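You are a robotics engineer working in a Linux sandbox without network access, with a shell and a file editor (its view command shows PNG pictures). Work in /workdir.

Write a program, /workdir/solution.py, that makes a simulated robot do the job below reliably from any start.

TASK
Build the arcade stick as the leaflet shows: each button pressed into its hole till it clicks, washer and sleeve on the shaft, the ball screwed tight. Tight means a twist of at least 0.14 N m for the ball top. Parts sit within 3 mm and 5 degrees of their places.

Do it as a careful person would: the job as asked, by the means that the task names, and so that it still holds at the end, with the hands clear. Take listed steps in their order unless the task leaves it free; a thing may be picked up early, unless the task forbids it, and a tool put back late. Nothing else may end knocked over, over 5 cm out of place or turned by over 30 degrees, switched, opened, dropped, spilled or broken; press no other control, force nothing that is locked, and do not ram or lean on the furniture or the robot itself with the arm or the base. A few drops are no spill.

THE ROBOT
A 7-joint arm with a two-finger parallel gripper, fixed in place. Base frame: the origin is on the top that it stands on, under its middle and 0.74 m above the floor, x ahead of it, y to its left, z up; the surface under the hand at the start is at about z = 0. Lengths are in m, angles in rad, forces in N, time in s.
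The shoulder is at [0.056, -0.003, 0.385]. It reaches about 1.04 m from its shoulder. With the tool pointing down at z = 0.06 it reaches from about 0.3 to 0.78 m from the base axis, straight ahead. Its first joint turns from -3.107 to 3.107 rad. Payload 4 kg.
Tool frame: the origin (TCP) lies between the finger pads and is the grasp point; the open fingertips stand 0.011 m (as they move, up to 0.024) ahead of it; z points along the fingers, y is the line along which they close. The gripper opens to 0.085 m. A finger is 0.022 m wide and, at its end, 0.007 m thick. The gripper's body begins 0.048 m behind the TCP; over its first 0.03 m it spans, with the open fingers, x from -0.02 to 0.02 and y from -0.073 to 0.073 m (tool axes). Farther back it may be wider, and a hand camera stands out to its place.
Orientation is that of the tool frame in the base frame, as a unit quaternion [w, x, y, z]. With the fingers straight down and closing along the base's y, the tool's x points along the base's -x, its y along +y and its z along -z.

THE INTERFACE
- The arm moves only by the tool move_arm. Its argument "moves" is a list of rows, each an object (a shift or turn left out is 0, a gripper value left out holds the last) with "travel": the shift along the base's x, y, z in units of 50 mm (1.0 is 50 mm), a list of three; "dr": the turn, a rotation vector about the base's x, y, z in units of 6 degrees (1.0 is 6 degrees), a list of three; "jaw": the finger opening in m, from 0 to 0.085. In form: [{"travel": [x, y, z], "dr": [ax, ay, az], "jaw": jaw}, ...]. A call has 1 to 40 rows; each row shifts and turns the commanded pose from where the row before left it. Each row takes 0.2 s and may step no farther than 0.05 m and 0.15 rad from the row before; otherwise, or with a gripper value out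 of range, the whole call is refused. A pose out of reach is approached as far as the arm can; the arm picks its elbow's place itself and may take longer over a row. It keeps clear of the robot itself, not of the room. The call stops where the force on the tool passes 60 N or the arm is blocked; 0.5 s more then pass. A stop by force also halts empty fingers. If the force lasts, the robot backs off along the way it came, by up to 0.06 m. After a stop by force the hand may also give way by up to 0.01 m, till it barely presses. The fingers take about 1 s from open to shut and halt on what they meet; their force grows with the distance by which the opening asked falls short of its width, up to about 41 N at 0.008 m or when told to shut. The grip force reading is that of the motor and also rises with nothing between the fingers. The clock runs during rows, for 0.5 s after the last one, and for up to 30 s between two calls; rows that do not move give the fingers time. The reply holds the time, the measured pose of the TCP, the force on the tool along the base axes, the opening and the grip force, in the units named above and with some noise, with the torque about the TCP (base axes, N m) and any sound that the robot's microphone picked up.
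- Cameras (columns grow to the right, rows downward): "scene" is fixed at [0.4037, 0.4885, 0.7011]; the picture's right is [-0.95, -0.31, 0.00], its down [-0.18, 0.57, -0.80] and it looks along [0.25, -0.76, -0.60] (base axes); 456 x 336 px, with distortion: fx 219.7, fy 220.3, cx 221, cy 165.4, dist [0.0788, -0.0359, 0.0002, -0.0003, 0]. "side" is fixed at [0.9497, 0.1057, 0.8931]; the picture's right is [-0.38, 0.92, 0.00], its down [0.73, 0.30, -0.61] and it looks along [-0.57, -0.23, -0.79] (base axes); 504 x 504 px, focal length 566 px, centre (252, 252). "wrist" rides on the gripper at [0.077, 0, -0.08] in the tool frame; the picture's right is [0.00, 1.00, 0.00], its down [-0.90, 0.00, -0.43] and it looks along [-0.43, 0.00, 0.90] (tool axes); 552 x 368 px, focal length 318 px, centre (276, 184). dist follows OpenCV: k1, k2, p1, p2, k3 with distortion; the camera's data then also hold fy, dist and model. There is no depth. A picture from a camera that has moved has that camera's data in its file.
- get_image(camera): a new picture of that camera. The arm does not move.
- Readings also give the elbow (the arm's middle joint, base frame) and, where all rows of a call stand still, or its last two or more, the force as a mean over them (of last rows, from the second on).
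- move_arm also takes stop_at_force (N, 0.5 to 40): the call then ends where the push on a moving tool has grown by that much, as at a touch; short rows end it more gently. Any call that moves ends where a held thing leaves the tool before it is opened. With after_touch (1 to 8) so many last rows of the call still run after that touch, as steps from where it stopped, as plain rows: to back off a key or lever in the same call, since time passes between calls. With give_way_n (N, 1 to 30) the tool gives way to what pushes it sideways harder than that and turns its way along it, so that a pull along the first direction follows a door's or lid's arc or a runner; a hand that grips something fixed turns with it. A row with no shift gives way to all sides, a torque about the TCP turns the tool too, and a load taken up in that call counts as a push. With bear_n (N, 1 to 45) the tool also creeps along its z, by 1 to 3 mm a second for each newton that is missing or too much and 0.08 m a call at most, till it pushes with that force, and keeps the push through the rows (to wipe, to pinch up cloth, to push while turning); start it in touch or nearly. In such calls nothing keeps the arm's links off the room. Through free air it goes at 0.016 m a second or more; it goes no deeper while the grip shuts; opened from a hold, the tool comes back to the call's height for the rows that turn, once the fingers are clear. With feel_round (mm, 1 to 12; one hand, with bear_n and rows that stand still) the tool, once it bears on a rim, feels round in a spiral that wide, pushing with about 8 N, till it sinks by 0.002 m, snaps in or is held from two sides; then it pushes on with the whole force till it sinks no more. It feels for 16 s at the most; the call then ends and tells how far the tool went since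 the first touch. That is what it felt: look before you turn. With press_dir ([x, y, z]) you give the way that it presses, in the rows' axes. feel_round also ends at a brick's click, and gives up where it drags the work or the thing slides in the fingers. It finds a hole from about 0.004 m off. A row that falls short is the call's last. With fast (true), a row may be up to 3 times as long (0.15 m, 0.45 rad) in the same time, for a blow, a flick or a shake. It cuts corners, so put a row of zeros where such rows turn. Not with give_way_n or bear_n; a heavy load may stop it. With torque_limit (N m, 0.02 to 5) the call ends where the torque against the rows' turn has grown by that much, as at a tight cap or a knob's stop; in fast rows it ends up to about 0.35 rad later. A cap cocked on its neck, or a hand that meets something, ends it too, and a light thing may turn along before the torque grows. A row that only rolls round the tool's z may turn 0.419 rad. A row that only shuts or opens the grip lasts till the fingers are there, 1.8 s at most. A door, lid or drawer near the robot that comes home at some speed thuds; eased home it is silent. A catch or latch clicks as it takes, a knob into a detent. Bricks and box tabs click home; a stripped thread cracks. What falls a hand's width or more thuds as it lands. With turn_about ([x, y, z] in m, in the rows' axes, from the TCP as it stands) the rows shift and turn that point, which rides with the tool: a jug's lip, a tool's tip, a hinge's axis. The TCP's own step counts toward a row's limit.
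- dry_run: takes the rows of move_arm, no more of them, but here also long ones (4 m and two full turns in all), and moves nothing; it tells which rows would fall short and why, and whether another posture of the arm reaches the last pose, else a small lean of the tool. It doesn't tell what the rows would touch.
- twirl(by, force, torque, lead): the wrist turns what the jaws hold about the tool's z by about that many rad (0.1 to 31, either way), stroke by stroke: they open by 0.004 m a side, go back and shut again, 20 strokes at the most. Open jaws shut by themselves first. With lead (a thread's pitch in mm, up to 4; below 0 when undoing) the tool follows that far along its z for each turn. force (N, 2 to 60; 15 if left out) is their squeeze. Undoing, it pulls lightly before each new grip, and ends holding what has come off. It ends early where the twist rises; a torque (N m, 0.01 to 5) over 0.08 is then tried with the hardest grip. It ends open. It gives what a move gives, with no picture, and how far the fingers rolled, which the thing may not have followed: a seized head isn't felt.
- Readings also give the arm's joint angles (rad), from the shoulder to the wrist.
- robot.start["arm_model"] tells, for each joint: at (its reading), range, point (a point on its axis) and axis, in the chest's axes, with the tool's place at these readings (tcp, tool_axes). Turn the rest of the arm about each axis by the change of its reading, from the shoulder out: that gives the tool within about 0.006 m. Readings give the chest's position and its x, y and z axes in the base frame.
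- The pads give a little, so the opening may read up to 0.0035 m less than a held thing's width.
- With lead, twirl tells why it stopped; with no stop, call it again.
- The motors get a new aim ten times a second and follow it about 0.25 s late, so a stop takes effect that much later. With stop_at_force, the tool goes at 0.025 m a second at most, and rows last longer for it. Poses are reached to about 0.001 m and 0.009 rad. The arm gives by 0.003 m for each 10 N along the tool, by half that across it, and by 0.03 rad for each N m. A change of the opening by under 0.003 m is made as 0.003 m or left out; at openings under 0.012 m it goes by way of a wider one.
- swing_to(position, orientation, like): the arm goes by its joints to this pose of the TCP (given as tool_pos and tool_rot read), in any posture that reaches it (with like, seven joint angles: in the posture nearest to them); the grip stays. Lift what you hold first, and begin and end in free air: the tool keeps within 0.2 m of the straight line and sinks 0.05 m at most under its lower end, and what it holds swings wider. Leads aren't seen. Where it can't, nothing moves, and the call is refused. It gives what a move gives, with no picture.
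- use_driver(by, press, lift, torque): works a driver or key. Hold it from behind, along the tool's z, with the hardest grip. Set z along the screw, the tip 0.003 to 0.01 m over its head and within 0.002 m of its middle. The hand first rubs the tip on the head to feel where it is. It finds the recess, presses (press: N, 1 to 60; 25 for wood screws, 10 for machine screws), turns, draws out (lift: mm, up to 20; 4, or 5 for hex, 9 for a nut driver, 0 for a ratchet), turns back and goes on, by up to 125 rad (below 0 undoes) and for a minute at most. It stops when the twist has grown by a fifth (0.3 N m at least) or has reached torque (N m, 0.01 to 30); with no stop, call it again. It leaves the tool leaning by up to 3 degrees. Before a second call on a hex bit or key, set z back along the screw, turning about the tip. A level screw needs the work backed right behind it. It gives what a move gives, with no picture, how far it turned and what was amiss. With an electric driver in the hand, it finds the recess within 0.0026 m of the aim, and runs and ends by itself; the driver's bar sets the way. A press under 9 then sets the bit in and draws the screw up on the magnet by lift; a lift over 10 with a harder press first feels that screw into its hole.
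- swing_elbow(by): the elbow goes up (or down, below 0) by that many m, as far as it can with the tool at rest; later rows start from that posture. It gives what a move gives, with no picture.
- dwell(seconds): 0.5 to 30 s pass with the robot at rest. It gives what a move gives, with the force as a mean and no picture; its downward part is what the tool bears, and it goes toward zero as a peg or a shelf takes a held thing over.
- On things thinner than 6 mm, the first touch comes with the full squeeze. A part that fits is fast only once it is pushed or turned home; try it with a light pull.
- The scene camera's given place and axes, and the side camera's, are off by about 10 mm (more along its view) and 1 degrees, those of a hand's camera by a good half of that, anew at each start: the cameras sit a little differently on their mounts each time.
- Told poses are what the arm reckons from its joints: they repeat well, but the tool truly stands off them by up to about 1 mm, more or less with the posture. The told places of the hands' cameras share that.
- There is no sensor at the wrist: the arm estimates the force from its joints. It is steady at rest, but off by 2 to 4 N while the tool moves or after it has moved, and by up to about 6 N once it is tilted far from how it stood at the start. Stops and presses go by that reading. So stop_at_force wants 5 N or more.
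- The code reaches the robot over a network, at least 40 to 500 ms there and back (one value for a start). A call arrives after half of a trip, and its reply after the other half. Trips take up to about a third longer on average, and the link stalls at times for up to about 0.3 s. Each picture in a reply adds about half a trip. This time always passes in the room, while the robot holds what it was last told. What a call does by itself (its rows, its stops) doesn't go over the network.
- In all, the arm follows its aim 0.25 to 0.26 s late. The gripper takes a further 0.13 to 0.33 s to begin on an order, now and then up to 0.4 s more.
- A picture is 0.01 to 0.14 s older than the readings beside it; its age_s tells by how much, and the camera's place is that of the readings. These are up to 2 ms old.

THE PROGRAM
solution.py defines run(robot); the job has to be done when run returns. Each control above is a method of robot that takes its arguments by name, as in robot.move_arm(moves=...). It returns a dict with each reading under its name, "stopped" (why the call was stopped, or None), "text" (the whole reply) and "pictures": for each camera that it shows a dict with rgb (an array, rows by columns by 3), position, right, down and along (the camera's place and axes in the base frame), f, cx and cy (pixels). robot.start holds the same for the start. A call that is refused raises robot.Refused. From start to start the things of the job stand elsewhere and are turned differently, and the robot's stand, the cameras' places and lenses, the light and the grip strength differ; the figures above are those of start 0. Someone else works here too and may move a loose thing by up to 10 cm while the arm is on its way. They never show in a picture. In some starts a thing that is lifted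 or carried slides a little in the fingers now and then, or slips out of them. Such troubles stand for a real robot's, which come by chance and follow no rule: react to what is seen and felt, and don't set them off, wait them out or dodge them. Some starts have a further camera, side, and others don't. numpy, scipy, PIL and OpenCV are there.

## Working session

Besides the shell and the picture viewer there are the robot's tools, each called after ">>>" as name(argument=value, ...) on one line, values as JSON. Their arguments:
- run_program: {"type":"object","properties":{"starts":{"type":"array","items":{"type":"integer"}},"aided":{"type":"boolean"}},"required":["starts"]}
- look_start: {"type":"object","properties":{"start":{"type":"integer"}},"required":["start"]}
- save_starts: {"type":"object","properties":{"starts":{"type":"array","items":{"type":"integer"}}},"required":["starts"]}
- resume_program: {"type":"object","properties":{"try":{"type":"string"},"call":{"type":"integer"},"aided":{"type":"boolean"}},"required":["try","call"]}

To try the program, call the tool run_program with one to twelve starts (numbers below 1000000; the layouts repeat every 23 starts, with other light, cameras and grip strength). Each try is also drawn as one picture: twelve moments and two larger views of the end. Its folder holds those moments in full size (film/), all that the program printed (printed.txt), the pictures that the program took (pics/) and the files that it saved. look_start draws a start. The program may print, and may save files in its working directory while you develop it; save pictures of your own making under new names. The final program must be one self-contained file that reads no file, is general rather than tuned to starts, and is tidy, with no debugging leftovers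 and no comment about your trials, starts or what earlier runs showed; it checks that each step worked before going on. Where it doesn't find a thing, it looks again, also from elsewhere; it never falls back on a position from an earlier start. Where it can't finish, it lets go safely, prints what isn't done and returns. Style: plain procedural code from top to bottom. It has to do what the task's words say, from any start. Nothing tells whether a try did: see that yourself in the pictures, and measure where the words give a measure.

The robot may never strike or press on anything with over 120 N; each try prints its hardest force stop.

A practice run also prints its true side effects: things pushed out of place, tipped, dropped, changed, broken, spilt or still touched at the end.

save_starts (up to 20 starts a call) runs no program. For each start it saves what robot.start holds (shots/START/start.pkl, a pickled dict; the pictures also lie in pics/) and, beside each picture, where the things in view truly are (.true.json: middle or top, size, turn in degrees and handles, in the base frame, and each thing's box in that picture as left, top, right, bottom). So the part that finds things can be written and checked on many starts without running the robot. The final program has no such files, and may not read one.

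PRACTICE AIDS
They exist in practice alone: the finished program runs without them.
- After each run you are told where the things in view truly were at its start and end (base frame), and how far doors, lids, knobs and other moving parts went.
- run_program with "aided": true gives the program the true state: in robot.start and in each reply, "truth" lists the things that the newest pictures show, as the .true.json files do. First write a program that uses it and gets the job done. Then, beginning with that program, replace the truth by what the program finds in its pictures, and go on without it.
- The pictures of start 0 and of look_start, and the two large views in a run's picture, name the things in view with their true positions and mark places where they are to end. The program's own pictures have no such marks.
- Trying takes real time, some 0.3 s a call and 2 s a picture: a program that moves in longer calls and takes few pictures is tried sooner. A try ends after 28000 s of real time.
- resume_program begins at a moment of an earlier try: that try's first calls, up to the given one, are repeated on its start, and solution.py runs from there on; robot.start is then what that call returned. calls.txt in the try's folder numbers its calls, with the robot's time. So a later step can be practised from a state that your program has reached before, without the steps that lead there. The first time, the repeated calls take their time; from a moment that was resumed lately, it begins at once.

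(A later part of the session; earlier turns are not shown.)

```bash
cd /workdir && wc -l src/*.py && cat dev/mk.sh
```

```text
   67 src/00_head.py
   85 src/10_geom.py
   79 src/20_motion.py
  111 src/30_view.py
  119 src/40_case.py
  296 src/50_parts.py
  149 src/60_space.py
  106 src/70_search.py
  303 src/80_handle.py
  218 src/90_build.py
 1533 total
#!/bin/sh
# mk.sh dev : with the recorder and the #D lines ; mk.sh : the clean program
cd /workdir
if [ "$1" = dev ]; then cat src/*.py dev/wrap.py > solution.py; else cat src/*.py | grep -v '#D$' > solution.py; fi
python -m py_compile solution.py && wc -l solution.py
```

```bash
cd /workdir && cat src/00_head.py src/10_geom.py src/20_motion.py src/30_view.py
```

```text
"""Builds the arcade stick in the leaflet's order: buttons, washer, sleeve, ball.

Everything is found with the wrist camera. Lengths are in m, angles in rad.
"""
from types import SimpleNamespace

import cv2
import numpy as np
from scipy import ndimage
from scipy.spatial.transform import Rotation

UP = np.array([0.0, 0.0, 1.0])
LEVEL = np.eye(3)[:2]

# The arm and its hand camera.
SHOULDER = np.array([0.06, 0.0, 0.3847])
UPPER_ARM, FOREARM, HAND = 0.4207, 0.3144, 0.3095
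CAMERA_AT = np.array([0.077, 0.0, -0.08])
CAMERA_TILT = 0.44
HAND_BALLS = np.array(  # x, y, z and radius in the tool frame
    [[0, y, -0.068, 0.025] for y in (-0.052, -0.026, 0, 0.026, 0.052)]
    + [[0, y, -0.105, 0.04] for y in (-0.025, 0.025)]
    + [[0.085, 0, -0.09, 0.026], [0.075, 0, -0.115, 0.028], [-0.04, 0, -0.105, 0.028]]
    + [[0.05, y, -0.155, 0.03] for y in (-0.025, 0.025)]
    + [[0, 0, z, 0.05] for z in (-0.15, -0.19, -0.23, -0.27)])
STAND = [[-0.05, 0.045, 0, 0.165, 0.18, 0, 0.1], [0.06, 0, 0, 0, 0, 0.06, 0.44],
         [-0.055, 0.185, 0, 0, 0, 0.04, 1.0]]

# The case in its own axes, as the leaflet shows it from above.
CASE_HALF = np.array([0.145, 0.1])
PANEL_Z, SHAFT_TOP_Z = 0.056, 0.094
SEAT_Z = {"button": 0.036, "small": 0.036, "washer": 0.056, "sleeve": 0.059, "ball": 0.084}
SHAFT = np.array([-0.088, -0.004])
STEPS = [("small", "white", -0.016, 0.066),
         ("button", "red", -0.016, 0.008), ("button", "yellow", 0.024, 0.024),
         ("button", "green", 0.064, 0.024), ("button", "blue", 0.104, 0.018),
         ("button", "blue", -0.016, -0.036), ("button", "green", 0.024, -0.020),
         ("button", "yellow", 0.064, -0.020), ("button", "red", 0.104, -0.026),
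         ("washer", "black", *SHAFT), ("sleeve", "red", *SHAFT), ("ball", "red", *SHAFT)]
HOLE_XY = np.array([step[2:] for step in STEPS[:9]])

# The parts as stacked cylinders (radius, from, to, measured from the foot), and their bores.
BUTTON = np.array([(0.012, 0.0, 0.0003), (0.0147, 0.004, 0.02), (0.0165, 0.02, 0.023),
                   (0.0154, 0.0237, 0.024), (0.012, 0.024, 0.027)])
SHAPES = {"button": BUTTON,
          "small": BUTTON - [0.003, 0, 0],
          "washer": [(0.020, 0.0, 0.003)],
          "sleeve": [(0.0067, 0.0, 0.0245)],
          "ball": [(0.0175, 0.0, 0.0323)]}
BORE = {"washer": 0.0055, "sleeve": 0.005}
MIDDLE = {"button": 0.02, "small": 0.02, "washer": 0.0015, "sleeve": 0.01225, "ball": 0.0148}
RADIUS = {kind: max(piece[0] for piece in shape) for kind, shape in SHAPES.items()}
KINDS = {"white": ["small"], "red": ["button", "ball", "sleeve"], "yellow": ["button"],
         "green": ["button"], "blue": ["button"], "black": ["washer"]}
HEIGHT = {"button": 0.0286, "small": 0.0286, "washer": 0.003, "sleeve": 0.0245, "ball": 0.0323}
WASHER_REST_Z = 0.014
BALL_TORQUE = 0.35
NUDGES = 0.0007 * np.array([[0, 0], [-2, 0], [2, 0], [-1, 2], [-1, -2], [1, 2], [1, -2], [-4, 0], [4, 0]])
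LOW_LEANS = (-0.66, 1.0)  # how far the hand can lean with its fingertips on the table
EASY_SKEW = {"button": 0.45, "small": 0.45, "washer": 1.0, "sleeve": 0.65, "ball": 0.07}
RIGHTS_ITSELF = {"button": 0.35, "small": 0.3, "washer": 0.8, "sleeve": 0.12, "ball": 0.15}
GRIP_DEPTH = {"button": 0.0055, "small": 0.0055, "washer": 0.0055, "sleeve": 0.004, "ball": 0.008}

# The map of free space: its half width, its cells and the heights of its layers.
MAP_HALF, MAP_STEP = 0.66, 0.003
LEVELS = np.arange(0.0, 0.291, 0.01)
CRUISE_Z = 0.37


# ---------------------------------------------------------------- geometry

def unit(v):
    return v / np.maximum(np.linalg.norm(v, axis=-1, keepdims=True), 1e-12)


def wrap(angle):
    return (angle + np.pi) % (2 * np.pi) - np.pi


def turn(vector):
    return Rotation.from_rotvec(vector).as_matrix()


def heading(angle):
    return np.stack([np.cos(angle), np.sin(angle), np.zeros_like(angle)], -1)


def bearing(point):
    """The direction in which a point lies from the shoulder."""
    return np.arctan2(point[1] - SHOULDER[1], point[0] - SHOULDER[0])


def flat_distance(a, b):
    return np.linalg.norm(np.asarray(a)[..., :2] - np.asarray(b)[..., :2], axis=-1)


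def tool_axes(yaw, lean=0.0):
    """Fingers down, the camera on the side of yaw, the fingertips leant toward that side."""
    return turn(UP * yaw) @ turn([0, -lean, 0]) @ np.diag([1.0, -1.0, -1.0])


def on_case(case, xy, z=PANEL_Z):
    """Points of the case (whose pose is x, y, yaw) in the base frame."""
    xy = np.asarray(xy, float)
    flat = xy @ turn(UP * case[2])[:2, :2].T + case[:2]
    return np.concatenate([flat, np.full(xy.shape[:-1] + (1,), z)], -1)


def posture(position, axes, most_roll=2.85):
    """Joint angles with the elbow up for a tool pose, or None if it is out of reach."""
    wrist = position - HAND * axes[:, 2] - SHOULDER
    reach = np.linalg.norm(wrist)
    if not 0.26 < reach < 0.731:
        return None
    q1 = np.arctan2(wrist[1], wrist[0])
    q4 = np.arccos((reach ** 2 - UPPER_ARM ** 2 - FOREARM ** 2) / (2 * UPPER_ARM * FOREARM))
    q2 = (np.arctan2(np.hypot(wrist[0], wrist[1]), wrist[2])
          - np.arctan2(FOREARM * np.sin(q4), UPPER_ARM + FOREARM * np.cos(q4)))
    rest = (turn(UP * q1) @ turn([0, q2 + q4, 0])).T @ axes @ np.diag([-1.0, -1.0, 1.0])
    q5 = -np.arctan2(rest[1, 2], rest[0, 2])
    if abs(q5) > 2.4:
        q5 = wrap(q5 + np.pi)
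    rest = turn(UP * q5) @ rest
    q6 = np.arctan2(rest[0, 2], rest[2, 2])
    q7 = -np.arctan2(rest[1, 0], rest[1, 1])
    if abs(q1) > 2.9 or abs(q6) > 1.95 or abs(q7) > most_roll:
        return None
    return np.array([q1, q2, 0.0, q4, q5, q6, q7])


def pose_at(joints):
    """The tool's position and axes at these joint angles."""
    upper = Rotation.from_euler("ZYZ", joints[:3] * [1, 1, -1]).as_matrix()
    fore = upper @ Rotation.from_euler("YZ", joints[3:5] * [1, -1]).as_matrix()
    hand = fore @ Rotation.from_euler("YZ", joints[5:] * [1, -1]).as_matrix()
    position = SHOULDER + UPPER_ARM * upper[:, 2] + FOREARM * fore[:, 2] + HAND * hand[:, 2]
    return position, hand @ np.diag([-1.0, -1.0, 1.0])


def fingertip(opening):
    """How far the fingertips stand ahead of the TCP; they advance as the fingers close."""
    return np.sqrt(0.0575 ** 2 - (opening / 2 - 0.0055) ** 2) - 0.033


def finger_profile(opening):
    """Cross-sections of a finger as rows of tool z, inner y, outer y and half width in x."""
    tip, inner = fingertip(opening), opening / 2
    return np.array([[tip, inner, inner + 0.008, 0.011],
                     [tip - 0.018, inner, inner + 0.014, 0.011],
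                     [tip - 0.032, inner, inner + 0.021, 0.014],
                     [tip - 0.046, inner, inner + 0.032, 0.019],
                     [-0.065, inner, max(inner + 0.032, 0.066), 0.02]])


# ---------------------------------------------------------------- motion

def tool_pose(job):
    w, x, y, z = job.reading["tool_rot"]
    return np.array(job.reading["tool_pos"]), Rotation.from_quat([x, y, z, w]).as_matrix()


def slide(job, position, axes=None, pace=0.04, rest=0, jaw=None, **options):
    """Moves the aim of the tool along a straight line, pace m to a row; True if it got there."""
    axes = job.aim_axes if axes is None else axes
    shift = position - job.aim
    spin = Rotation.from_matrix(axes @ job.aim_axes.T).as_rotvec()
    count = int(np.ceil(max(np.linalg.norm(shift) / pace, np.linalg.norm(spin) / 0.12, 1)))
    count = min(count, 40 - rest)
    rows = [{"travel": (shift / count / 0.05).tolist(), "dr": (np.degrees(spin) / count / 6).tolist()}
            for _ in range(count)] + [{} for _ in range(rest)]
    if jaw is not None:
        rows[0]["jaw"] = float(jaw)
    job.reading = job.robot.move_arm(moves=rows, **options)
    if job.reading["stopped"] or "out of reach" in job.reading["text"]:
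        job.aim, job.aim_axes = tool_pose(job)
        return False
    job.aim, job.aim_axes = np.array(position, float), axes
    return True


def swing(job, joints):
    """Goes by the joints to this posture; True if it got there."""
    position, axes = pose_at(joints)
    x, y, z, w = Rotation.from_matrix(axes).as_quat().tolist()
    try:
        job.reading = job.robot.swing_to(position=position.tolist(), orientation=[w, x, y, z],
                                         like=joints.tolist())
    except job.robot.Refused:
        return False
    arrived = not job.reading["stopped"]
    job.aim, job.aim_axes = (position, axes) if arrived else tool_pose(job)
    return arrived


def set_jaw(job, opening):
    job.reading = job.robot.move_arm(moves=[{"jaw": float(opening)}, {}])


def rise_to(job, z):
    """Lifts the tool to this height, unless it is higher already."""
    if job.aim[2] < z - 0.002:
        slide(job, raised(job.aim, job.aim_axes, z))


def lower(job, depth, force, pace=0.005):
    """Goes down by depth or until something pushes back; True if nothing did."""
    return slide(job, job.aim - UP * depth, pace=pace, stop_at_force=force)


def raised(position, axes, z):
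    """The position at least z high, drawn in or pushed out till the arm stands easily."""
    position = np.append(position[:2], max(position[2], z))
    wrist = position - HAND * axes[:, 2]
    out, up = flat_distance(wrist, SHOULDER), wrist[2] - SHOULDER[2]
    least = np.sqrt(max(FOREARM ** 2 - (up - UPPER_ARM) ** 2, 0.261 ** 2 - up ** 2, 0))
    return position + heading(bearing(wrist)) * (np.clip(out, least, np.sqrt(0.73 ** 2 - up ** 2)) - out)


def travel(job, position, axes):
    """Goes up, over and down to a pose, no higher than the things between call for."""
    for z in (0.0, 0.13, 0.17, 0.22, 0.29, CRUISE_Z):
        start, end = (posture(raised(*pose, z), pose[1], np.pi)
                      for pose in ((job.aim, job.aim_axes), (position, axes)))
        if end is not None and (z == CRUISE_Z or path_is_clear(job, start, end)):
            rise_to(job, z)
            start = np.array(job.reading["joint angles"])
            if z == CRUISE_Z or path_is_clear(job, start, end):
                legs = np.linspace(start, end, int(np.abs(end - start)[:6].max() / 0.9) + 2)[1:]
                return (all(swing(job, joints) for joints in legs)
                        and (np.linalg.norm(position - job.aim) < 0.001 or slide(job, position)))
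    return False


# ---------------------------------------------------------------- pictures

def look(job):
    """A wrist picture with its camera's place and a mask of what the fingers leave in view."""
    picture = job.robot.get_image(camera="wrist")["pictures"]["wrist"]
    told = np.array([picture["right"], picture["down"], picture["along"]], float).T
    position, axes = tool_pose(job)
    job.offsets.append(picture["position"] - position - axes @ CAMERA_AT)  # from the tool's reckoning
    view = SimpleNamespace(
        rgb=cv2.GaussianBlur(np.float32(picture["rgb"]), (0, 0), 0.7),
        told_eye=picture["position"] - np.median(job.offsets, 0),
        told_axes=Rotation.from_matrix(told).as_matrix(),
        f=picture["f"], centre=np.array([picture["cx"], picture["cy"]]) - 0.5)
    mount_camera(view, job.mount)
    view.clear = finger_free_mask(job, view, 0.001 if job.mount.any() else 0.008)
    read_colours(job, view)
    return view


def mount_camera(view, mount):
    """Corrects a view for the way the camera truly sits: a shift and a turn in its own axes."""
    view.eye = view.told_eye + view.told_axes @ mount[:3]
    view.axes = view.told_axes @ turn(mount[3:])


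def finger_free_mask(job, view, margin):
    position, axes = tool_pose(job)
    profile = finger_profile(job.reading["gripper_width"])
    profile += np.array([1, -1, 2, 1]) * margin
    mask = np.ones(view.rgb.shape[:2], np.uint8)
    for side in (-1, 1):
        for i in range(len(profile) - 1):
            corners = np.array([[sx * half, side * y, z] for z, inner, outer, half in profile[i:i + 2]
                                for y in (inner, outer) for sx in (-1, 1)])
            fill_hull(mask, project(view, position + corners @ axes.T), 0)
    return mask


def square(side):
    return np.ones((side, side), np.uint8)


def fill_hull(mask, pixels, value):
    cv2.fillConvexPoly(mask, cv2.convexHull(np.int32(np.round(pixels.clip(-9999, 9999)))), value)


def project(view, points):
    local = (points - view.eye) @ view.axes
    return view.f * local[..., :2] / np.maximum(local[..., 2:], 1e-3) + view.centre


def ray(view, pixels):
    flat = (np.asarray(pixels, float) - view.centre) / view.f
    return unit(np.concatenate([flat, np.ones(flat.shape[:-1] + (1,))], -1) @ view.axes.T)


def at_height(view, pixels, z):
    """Where the rays through these pixels come down to the height z."""
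    way = ray(view, pixels)
    return view.eye + way * (z - view.eye[2]) / np.minimum(way[..., 2:], -1e-3)


def sample(image, pixels, mode=cv2.INTER_LINEAR):
    """The image's values at a list or a table of pixels; zero outside it."""
    table = np.float32(pixels if pixels.ndim == 3 else pixels[None]).clip(-9, 9999)
    values = cv2.remap(image, table, None, mode)
    return values if pixels.ndim == 3 else values[0]


def in_view(view, pixels):
    return sample(view.clear, pixels, cv2.INTER_NEAREST) > 0


def ground_grid(centre, half, step):
    """A square table of points at z = 0, indexed by x and y."""
    side = np.arange(-half, half + step / 2, step)
    x, y = np.meshgrid(side + centre[0], side + centre[1], indexing="ij")
    return np.stack([x, y, np.zeros_like(x)], -1)


def image_normals(view, points, tangents):
    """The pixels of a model's edge points and the directions across those edges."""
    pixels = project(view, points)
    along = unit(project(view, points + 1e-4 * tangents) - pixels)
    return pixels, np.stack([-along[:, 1], along[:, 0]], -1)


def strongest(response, offsets):
    """For each row, the offset and height of its highest peak, near ones preferred."""
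    middle = response[:, 1:-1]
    peaks = (middle >= response[:, :-2]) & (middle > response[:, 2:])
    nearness = 1 - 0.5 * (offsets[1:-1] / offsets[-1]) ** 2
    best = np.argmax(middle * peaks * nearness, 1)
    rows = np.arange(len(response))
    low, top, high = (response[rows, best + k] for k in range(3))
    between = np.clip(0.5 * (low - high) / np.minimum(low - 2 * top + high, -1e-6), -0.5, 0.5)
    return offsets[best + 1] + between * (offsets[1] - offsets[0]), top * peaks[rows, best]


def robust_step(misfit, x, prior, spread, scale):
    """Gauss-Newton on misfits in pixels, those beyond scale played down, with a prior on x."""
    base = misfit(x)
    slope = np.stack([(misfit(x + d) - base) / 1e-6 for d in np.eye(len(x)) * 1e-6], 1)
    step = np.zeros(len(x))
    for _ in range(4):
        weight = 1 / (1 + ((base + slope @ step) / scale) ** 2)
        step = np.linalg.solve(slope.T @ (slope * weight[:, None]) + np.diag(spread ** -2.0),
                               (prior - x) / spread ** 2 - slope.T @ (weight * base))
    return x + step
```

```bash
cd /workdir && cat src/40_case.py src/50_parts.py
```

```text
# ---------------------------------------------------------------- the case

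def panel_marks(job):
    """The edges on the panel that no part covers yet.

    Rows of x, y, the edge's direction (dark to its left) and 1 for a thin line.
    """
    circles = [(HOLE_XY[i], RADIUS[STEPS[i][0]] - 0.0015, 0) for i in range(job.done, len(HOLE_XY))]
    circles.append((SHAFT, 0.037, 1))
    marks = []
    for centre, radius, thin in circles:
        for angle in np.linspace(0, 2 * np.pi, int(radius / 0.0005), endpoint=False):
            marks.append([*(centre + radius * heading(angle)[:2]), angle + np.pi / 2, thin])
    for side, (out, half) in enumerate([(0.141, 0.09), (0.096, 0.135)] * 2):
        angle = side * np.pi / 2
        for along in np.arange(-half, half, 0.006):
            point = out * heading(angle) + along * heading(angle + np.pi / 2)
            marks.append([*point[:2], angle - np.pi / 2, 0])
    return np.array(marks)


def match_marks(view, case, marks, reach):
    """Looks for each mark within reach pixels.

    Gives the marks found, their pixels and normals, and how many were in view.
    """
    pixels, normals = image_normals(view, on_case(case, marks[:, :2], case[3]),
                                    heading(marks[:, 2] + case[2]))
    offsets = np.arange(-reach - 1, reach + 1.01, 0.5)
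    strips = pixels[:, None] + normals[:, None] * offsets[:, None]
    shown = in_view(view, strips).all(1)
    grey = sample(view.rgb.mean(2), strips, cv2.INTER_CUBIC)
    grey /= grey.max(1, keepdims=True) + 12
    rise = np.gradient(grey, 0.5, axis=1)
    line_width = 0.001 * view.f / np.linalg.norm(on_case(case, SHAFT) - view.eye)
    trough = ndimage.gaussian_filter1d(np.gradient(rise, 0.5, axis=1), line_width) * max(line_width, 1)
    response = np.where(marks[:, 3:] > 0, trough, rise)
    shift, height = strongest(response, offsets)
    found = shown & (height > 0.04)
    return marks[found], (pixels + normals * shift[:, None])[found], normals[found], shown.sum()


def marks_misfit(view, case, match):
    marks, pixels, normals, _ = match
    return ((project(view, on_case(case, marks[:, :2], case[3])) - pixels) * normals).sum(1)


def fit_case(job, view, guess):
    """Refines the case's x, y, yaw and panel height in one view; None unless the marks agree."""
    marks, case = panel_marks(job), np.array(guess, float)
    for reach in (7, 5, 3, 2, 1.5):
        match = match_marks(view, case, marks, reach)
        if len(match[0]) < 18:
            return None
        case = robust_step(lambda x: marks_misfit(view, x, match), case, guess,
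                           np.array([0.02, 0.02, 0.05, 0.002 if job.mount.any() else 0.01]), reach / 4)
    agree = (np.abs(marks_misfit(view, case, match)) < max(0.6, 0.0004 * view.f / (view.eye[2] - PANEL_Z))).sum()
    return case if agree > max(18, 0.55 * match[3]) else None


def find_case(job, view):
    """Searches a view for the pattern of holes, filled or not; gives the case's pose or None."""
    step = 0.0025
    grid = ground_grid(at_height(view, view.centre, PANEL_Z), 0.6, step) + UP * PANEL_Z
    pixels = project(view, grid)
    pale = np.log(sample(view.rgb.min(2), pixels) + 15)
    inside = cv2.GaussianBlur(pale, (0, 0), 0.005 / step)
    around = [np.roll(pale, np.int32(np.round(0.02 / step * heading(angle)[:2])), (0, 1))
              for angle in np.arange(8) * np.pi / 4]
    spots = np.clip(np.sort(around, 0)[1] - inside, 0, 0.5) * in_view(view, pixels)
    spots = cv2.GaussianBlur(spots, (0, 0), 1.2)
    peaks = np.argwhere((spots == ndimage.maximum_filter(spots, 7)) & (spots > 0.15))
    if not len(peaks):
        return None
    peaks = peaks[np.argsort(-spots[tuple(peaks.T)])[:40]]
    guesses = []
    for yaw in np.arange(-np.pi, np.pi, 0.025):
        pattern = on_case(np.array([0, 0, yaw]), np.vstack([HOLE_XY, SHAFT]))[:, :2] / step
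        middles = (peaks[:, None] - pattern[None, 1:9]).reshape(-1, 2)
        scores = sample(spots, (middles[:, None] + pattern)[..., ::-1]).sum(1)
        guesses.append((scores.max(), *(grid[0, 0, :2] + step * middles[scores.argmax()]), yaw))
    for score, x, y, yaw in sorted(guesses, reverse=True)[:4]:
        case = fit_case(job, view, np.array([x, y, yaw, PANEL_Z])) if score > 1.8 else None
        if case is not None:
            return case
    return None


def calibrate(job, sightings):
    """Finds how the camera sits from (view, case pose) pairs; False if the case moved between."""
    marks = panel_marks(job)
    matches = [(view, match_marks(view, case, marks, 1.5)) for view, case in sightings]

    def misfits(x):
        for view, _ in matches:
            mount_camera(view, x[:6])
        return [marks_misfit(view, np.append(x[6:], PANEL_Z), match) for view, match in matches]

    prior = np.concatenate([np.zeros(6), sightings[-1][1][:3]])
    spread = np.array([0.005, 0.005, 0.01] + [0.01] * 3 + [1.0] * 3)
    x = prior
    for scale in (20, 5, 2, 1):
        x = robust_step(lambda x: np.concatenate(misfits(x)), x, prior, spread, scale)
    if max(np.median(np.abs(misfit)) for misfit in misfits(x)) > 0.8:
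        return False
    job.mount, job.case = x[:6], np.append(x[6:], PANEL_Z)
    return True


def track_case(job, view):
    """Brings the case's pose up to date; False if this view doesn't show it well enough."""
    case = fit_case(job, view, np.append(job.case[:3], PANEL_Z))
    if case is None:
        case = find_case(job, view)
    if case is not None:
        job.case = case
    return case is not None


# ---------------------------------------------------------------- seeing the parts

def read_colours(job, view):
    """Adds to a view its local contrast, where it shows the table and where each part's colour."""
    rgb = view.rgb * np.float32(job.gain)
    red, green, blue = cv2.split(rgb)
    high = np.maximum(np.maximum(red, green), blue) + 4
    vivid = (high - 4 - np.minimum(np.minimum(red, green), blue)) / high
    view.relief = rgb / (cv2.GaussianBlur(high, (0, 0), 5)[..., None] + 8)
    hue = cv2.cvtColor(rgb, cv2.COLOR_RGB2HSV)[..., 0]
    wood = np.uint8((hue > 18) & (hue < 62) & (vivid > 0.24)) & view.clear
    _, labels, stats, _ = cv2.connectedComponentsWithStats(cv2.morphologyEx(wood, cv2.MORPH_OPEN, square(3)))
    areas = np.append(0, stats[1:, cv2.CC_STAT_AREA])
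    view.table = np.uint8(areas > max(0.15 * areas.max(), 4000))[labels]
    window = int(0.045 * view.f / max(view.eye[2], 0.1))
    bright = high / cv2.dilate(high, square(window))
    nearby = (2 * window, 2 * window)
    wood_vivid = cv2.blur(vivid * view.table, nearby) / (cv2.blur(np.float32(view.table), nearby) + 0.02)
    leads = {"white": np.minimum(np.maximum(0.2, 0.55 * wood_vivid) - vivid, (bright - 0.35) / 2),
             "black": np.minimum(np.maximum(0.3, 0.7 * wood_vivid) - vivid, (0.6 - bright) / 2),
             "red": (red - np.maximum(green, blue)) / high - 0.42,
             "yellow": (np.minimum(red, green) - blue) / high - 0.46,
             "green": (green - np.maximum(red, blue)) / high - 0.2,
             "blue": (blue - np.maximum(red, green)) / high - 0.2}
    view.tint = {colour: np.clip(0.5 + lead / 0.16, 0, 1) for colour, lead in leads.items()}


def meets(shape, points, ways):
    """Whether rays, given in a part's own axes, run through that part."""
    hit = np.zeros(points.shape[:-1], bool)
    x, y, z, dx, dy, dz = *np.moveaxis(points, -1, 0), *np.moveaxis(ways, -1, 0)
    nearest = -(x * dx + y * dy) / (dx * dx + dy * dy + 1e-9)
    for radius, low, high in shape:
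        ends = (low + 1e-4 - z) / (dz + 1e-9), (high - 1e-4 - z) / (dz + 1e-9)
        t = np.clip(nearest, np.maximum(np.minimum(*ends), 0), np.maximum(*ends))
        hit |= (t > 0) & ((x + t * dx) ** 2 + (y + t * dy) ** 2 < (radius - 1e-4) ** 2)
    return hit


def outline(kind, centres, axes, eye):
    """The edges of a part at several poses as seen from eye.

    Gives their points, outward normals, and lengths on the silhouette and inside it.
    The ball's inner ring is where it must be smooth, unlike a button.
    """
    ring = heading(np.arange(24) * np.pi / 12)
    if kind == "ball":
        axes = unit(eye - centres)
    side = unit(np.cross(axes, eye - centres + [1e-5, 2e-5, 0]))
    frames = np.stack([np.cross(side, axes), side, axes], 1)
    if kind == "ball":
        normals = np.vstack([ring, ring]) @ frames
        outer = np.repeat([[1.0, 0.0]], len(ring), 1)
        return centres[:, None] + RADIUS[kind] * (0.7 + 0.3 * outer.T) * normals, normals, outer, 1 - outer
    shape = np.array(SHAPES[kind]) - [0, MIDDLE[kind], MIDDLE[kind]]
    eyes = np.einsum("hij,hj->hi", frames, eye - centres)[:, None]
    every = np.ones((len(centres), 1, 1))
    points, tangents, outward = [], [], []
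    for radius, low, high in list(shape) + ([[BORE[kind], *shape[0, 1:]]] if kind in BORE else []):
        for z, facing in ((low, -UP), (high, UP)):
            points.append(every * (radius * ring + UP * z))
            tangents.append(every * np.cross(UP, ring) * radius * np.pi / 12)
            outward.append(every * (ring + facing))
        levels = np.arange(low + 0.0015, high, 0.004)[:, None] * UP
        for sign in (-1, 1):
            limb = heading(sign * np.arccos(np.minimum(radius / (eyes[..., 0] + 1e-4), 1)))
            points.append(radius * limb + levels)
            tangents.append(every * (0.004 * UP + 0 * levels))
            outward.append(limb + 0 * levels)
    points, tangents, outward = (np.float32(np.hstack(rows)) for rows in (points, tangents, outward))
    ways = unit(np.float32(eyes) - points)
    across = np.cross(tangents, ways)
    lengths = np.linalg.norm(across, axis=-1) * ~meets(shape, points, ways)
    normals = unit(across) * np.sign((across * outward).sum(-1, keepdims=True))
    inner = meets(shape, points, -ways)
    return centres[:, None] + points @ frames, normals @ frames, lengths * ~inner, lengths * inner


def likeness(view, part, centres, axes, slack):
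    """How well a view shows a part at each pose, from 0 to about 1, give or take slack m."""
    points, normals, outer, inner = outline(part.kind, centres, axes, view.eye)
    pixels = project(view, points)
    across = unit(project(view, points + 1e-4 * normals) - pixels)
    across *= max(1.2, slack * view.f / np.linalg.norm(centres[0] - view.eye))
    inside, outside, tint = pixels - across, pixels + across, view.tint[part.colour]
    shown = in_view(view, pixels + 1.5 * across)
    if abs(centres[0, 2] - PANEL_Z - 0.004) < 0.008:  # what is sunk in a hole doesn't show
        shown &= points[..., 2] > PANEL_Z - 0.003
    contrast = np.linalg.norm(sample(view.relief, inside) - sample(view.relief, outside), axis=-1)
    edge = contrast / (contrast + 0.15)
    match = (edge + sample(tint, inside) * (1 - 0.8 * sample(tint, outside))) / 2
    detail = 0.7 * (0.38 - edge if part.kind == "ball" else edge - 0.28)
    return sum((value * length * shown).sum(1) / np.maximum((length * shown).sum(1), 0.4 * length.sum(1) + 1e-9)
               for value, length in ((match, outer), (detail, inner)))


def fit_part(views, part, shifts, tilts=()):
    """The part at the pose near its own that suits the views best, with a score.

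    shifts and tilts are the directions, and about how far, its centre and its axis may be off.
    """
    basis = np.array([[*shift, 0, 0, 0] for shift in shifts] + [[0, 0, 0, *tilt] for tilt in tilts])
    count = len(basis)
    noise = np.random.default_rng(0).normal(size=(4 + 2 * count, 20 * count, count))
    best, spread = np.zeros(count), np.eye(count)
    for draw in noise:
        trials = np.vstack([best, best + draw @ spread.T])
        poses = np.concatenate([part.centre, part.axis]) + trials @ basis
        slack = 0.6 * poses[:, :3].std(0).max()
        scores = np.mean([likeness(view, part, poses[:, :3], unit(poses[:, 3:]), slack)
                          for view in views], 0)
        chosen = trials[np.argsort(0.003 * (trials ** 2).sum(1) - scores)[:4 * count]]
        scatter = (chosen - best).T @ (chosen - best) / len(chosen)
        best, spread = chosen.mean(0), np.linalg.cholesky(0.7 * scatter + 0.1 * spread @ spread.T)
    pose = np.concatenate([part.centre, part.axis]) + best @ basis
    centre, axis = pose[:3], unit(pose[3:])
    score = np.mean([likeness(view, part, centre[None], axis[None], 0) for view in views])
    return new_part(part.kind, part.colour, centre, axis, score)


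def new_part(kind, colour, centre, axis=UP, score=0.0):
    return SimpleNamespace(kind=kind, colour=colour, centre=centre, axis=axis, score=score)


def white_balance(job, views):
    """Sets the colour gains so that the panel looks neutral."""
    spots = on_case(job.case, [[x, y] for x in np.arange(-0.12, 0.13, 0.02) for y in (-0.085, -0.07, 0.088)])
    colours = np.vstack([sample(view.rgb, project(view, spots))[in_view(view, project(view, spots))]
                         for view in views])
    colours = colours[(colours.max(1) < 245) & (colours.min(1) > 50)]
    if len(colours):
        job.gain = np.median(colours.mean(1, keepdims=True) / colours, 0)


def floor_under(job, point):
    """The height of what carries a thing at this place: the panel or the table."""
    local = (point[:2] - job.case[:2]) @ turn(UP * job.case[2])[:2, :2]
    return PANEL_Z if (np.abs(local) < CASE_HALF).all() else 0.0


def cover(mask, view, part, scale):
    """Blanks a part's outline, enlarged by scale, in a mask."""
    edge = outline(part.kind, part.centre[None], part.axis[None], view.eye)[0][0]
    fill_hull(mask, project(view, part.centre + scale * (edge - part.centre)), 0)


def seated(job, step):
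    """The part of one of the leaflet's steps as it sits when it is home."""
    kind, colour, *place = STEPS[step]
    return new_part(kind, colour, on_case(job.case, place, SEAT_Z[kind] + MIDDLE[kind]))


def loose_tint(job, view, colour):
    """Where a view shows this colour, but for the holes and the parts that are home."""
    tint = view.tint[colour].copy()
    for step in range(len(STEPS)):
        part = seated(job, step)
        if (step < job.done and part.colour == colour) or (colour == "black" and step < len(HOLE_XY)):
            cover(tint, view, part, 1.15)
    return tint


def blobs(job, view, colour):
    """Places in a view where a patch of this colour has about the size of a part."""
    found, step = [], 0.002
    out = flat_distance(ground_grid([0, 0], 0.036, step), [0, 0])
    circle = heading(np.arange(24) * np.pi / 12)
    loose = loose_tint(job, view, colour)
    floors = [(0.0, view.table, at_height(view, view.centre, 0), min(1.3 * view.eye[2], 0.6))]
    if colour != "white":
        floors.append((PANEL_Z, view.tint["white"], job.case, 0.18))
    for floor, ground, middle, half in floors:
        grid = ground_grid(middle, half, step) + UP * (floor + 0.017)
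        pixels = project(view, grid)
        shown = np.float32(in_view(view, pixels))
        tint = sample(loose, pixels) * shown
        for radius in (0.017, 0.007) if colour == "red" else (RADIUS[KINDS[colour][0]],):
            disc, ring = (np.float32(mask / mask.sum()) for mask in
                          (out < radius, np.abs(out - radius - 0.011) < 0.004))
            fill = cv2.filter2D(tint, -1, disc) / np.maximum(cv2.filter2D(shown, -1, disc), 0.8)
            lead = fill - 1.5 * cv2.filter2D(tint, -1, ring)
            peaks = (lead > 0.35) & (lead == cv2.dilate(lead, square(13)))
            for centre in grid[peaks]:
                around = project(view, centre + circle * (radius + (0.026 if colour == "black" else 0.01)))
                if (floor_under(job, centre) == floor and sample(ground, around).mean() > 0.3
                        and all(flat_distance(centre, other) > 0.02 for other in found)):
                    found.append(centre)
    return found


def resting_poses(kind):
    """The ways a part can lie on something level: the height of its centre, and its axis."""
    poses = [(MIDDLE[kind], UP)]
    if kind in ("button", "small"):
        poses.append((HEIGHT[kind] - MIDDLE[kind], -UP))
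        poses += [(RADIUS[kind], unit(way + rise * UP))
                  for rise in (0.12, -0.53) for way in heading(np.arange(6) * np.pi / 3)]
    elif kind == "sleeve":
        poses += [(RADIUS[kind], way) for way in heading(np.arange(3) * np.pi / 3)]
    elif kind == "washer":
        poses.insert(0, (WASHER_REST_Z + MIDDLE[kind], UP))
    return poses


def spot_parts(job, views):
    """All loose parts that these views show, each fitted as standing upright."""
    parts = []
    for colour, kinds in KINDS.items():
        tried = []
        uprights = [(kind, height) for kind in kinds for height, axis in resting_poses(kind) if axis is UP]
        for centre in [centre for view in views for centre in blobs(job, view, colour)]:
            if any(flat_distance(centre, other) < 0.009 for other in tried):
                continue
            tried.append(centre)
            fits = []
            for kind, height in uprights:
                part = new_part(kind, colour, np.append(centre[:2], floor_under(job, centre) + height))
                showing = [view for view in views if in_view(view, project(view, part.centre[None]))[0]]
                showing.sort(key=lambda view: -likeness(view, part, part.centre[None], UP[None], 0.004)[0])
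                if showing:
                    fits.append(fit_part(showing[:3], part, 0.003 * LEVEL))
            parts += sorted(fits, key=lambda part: part.score)[-1:]
    kept = []
    for part in sorted(parts, key=lambda part: -part.score):
        plain = part.colour in ("white", "black")
        alone = all(flat_distance(part.centre, other.centre) > (0.035 if plain and other.kind == "washer" else 0.02)
                    for other in kept)
        if alone and part.score > (0.53 if plain else 0.45) - 0.12 * (part.colour == job.fallen):
            kept.append(part)
    return kept


def find_rest(views, washer):
    """The pose (x, y, direction of its long side) of the rest under the washer, or None."""
    edges = [[side * 0.03, y, 0.003, side, 0] for side in (-1, 1) for y in np.linspace(-0.022, 0.022, 12)]
    edges += [[x * flip, side * 0.024, 0.003, 0, side] for side in (-1, 1) for flip in (-1, 1)
              for x in np.linspace(0.016, 0.028, 4)]
    edges = np.array(edges)
    middles = ground_grid(washer.centre, 0.006, 0.001).reshape(-1, 1, 3)
    best = (0.45, None)
    for yaw in np.arange(0, np.pi, 0.03):
        points = middles + edges[:, :3] @ turn(UP * yaw).T
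        across = 0.001 * edges[:, 3:] @ turn(UP * yaw)[:, :2].T
        contrast = np.hstack([np.linalg.norm(sample(view.relief, project(view, points + across))
                                             - sample(view.relief, project(view, points - across)), axis=-1)
                              for view in views])
        scores = (contrast / (contrast + 0.15)).mean(1)
        if scores.max() > best[0]:
            best = scores.max(), np.append(middles[scores.argmax(), 0, :2], yaw)
    return best[1]


def examine(job, view, part):
    """Tells from a close view what a part of this colour truly is and how it lies."""
    pixel, floor = project(view, part.centre), floor_under(job, part.centre)
    guesses = []
    for kind in KINDS[part.colour]:
        for seat in [seated(job, step) for step in range(job.done, len(STEPS)) if STEPS[step][0] == kind]:
            if flat_distance(at_height(view, pixel, seat.centre[2]), seat.centre) < 0.012:
                guesses.append((0.08, kind, seat.centre + 0.001 * UP, UP, 0.0005))
        for rank, (height, axis) in enumerate(resting_poses(kind)):
            guesses.append((-0.04 * (rank > 0), kind, at_height(view, pixel, floor + height), axis, 0.004))
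    fits = []
    for bonus, kind, centre, axis, play in sorted(guesses, key=lambda guess: -guess[0]):
        if bonus < 0 and max(merit for merit, _ in fits) > 0.85:
            break
        spins = [0.4 * np.cross(UP, axis)] if abs(axis[2]) < 0.9 else []
        fit = fit_part([view], new_part(kind, part.colour, centre, axis), play * LEVEL, spins)
        fit.score = max(fit.score, fit_part([view], fit, [*0.0007 * LEVEL, 0.002 * ray(view, pixel)]).score)
        fits.append((fit.score + bonus * (bonus < 0 or flat_distance(fit.centre, centre) < 0.002), fit))
    fits.sort(key=lambda fit: -fit[0])
    if 0.45 < fits[0][0] < 0.75:  # it may be leaning on something
        for _, fit in fits[:3]:
            across = unit(np.cross(fit.axis, ray(view, pixel)))
            fit = fit_part([view], fit, [*0.002 * LEVEL, 0.006 * ray(view, pixel)],
                           [0.3 * across, 0.3 * np.cross(across, fit.axis)])
            fits.append((fit.score - 0.12 - (fit.centre[2] < floor), fit))
    return max(fits, key=lambda fit: fit[0])[1]


def find_bore(view, ball):
    """The direction in which the ball's threaded hole faces, or None if the view doesn't show it."""
    count = np.arange(4000)
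    rise = 1 - (count + 0.5) / 2000
    ways = heading(2.39996 * count) * np.sqrt(1 - rise[:, None] ** 2) + UP * rise[:, None]
    ways = ways[ways @ unit(view.eye - ball.centre) > 0.5]
    side = unit(np.cross(ways, UP))
    ring = heading(np.arange(12) * np.pi / 6) @ np.stack([side, np.cross(ways, side), ways], 1)
    inside, outside = (project(view, ball.centre + MIDDLE["ball"] * ways[:, None] + radius * ring)
                       for radius in (0.002, 0.0055))
    red = view.rgb[..., 0].copy()
    ratio = (sample(red, inside).mean(1) + 5) / (sample(red, outside).min(1) + 5) + ~in_view(view, outside).all(1)
    print("bore", ratio.min().round(2), ways[ratio.argmin()].round(2))  #D
    return ways[ratio.argmin()] if ratio.min() < 0.7 else None
```

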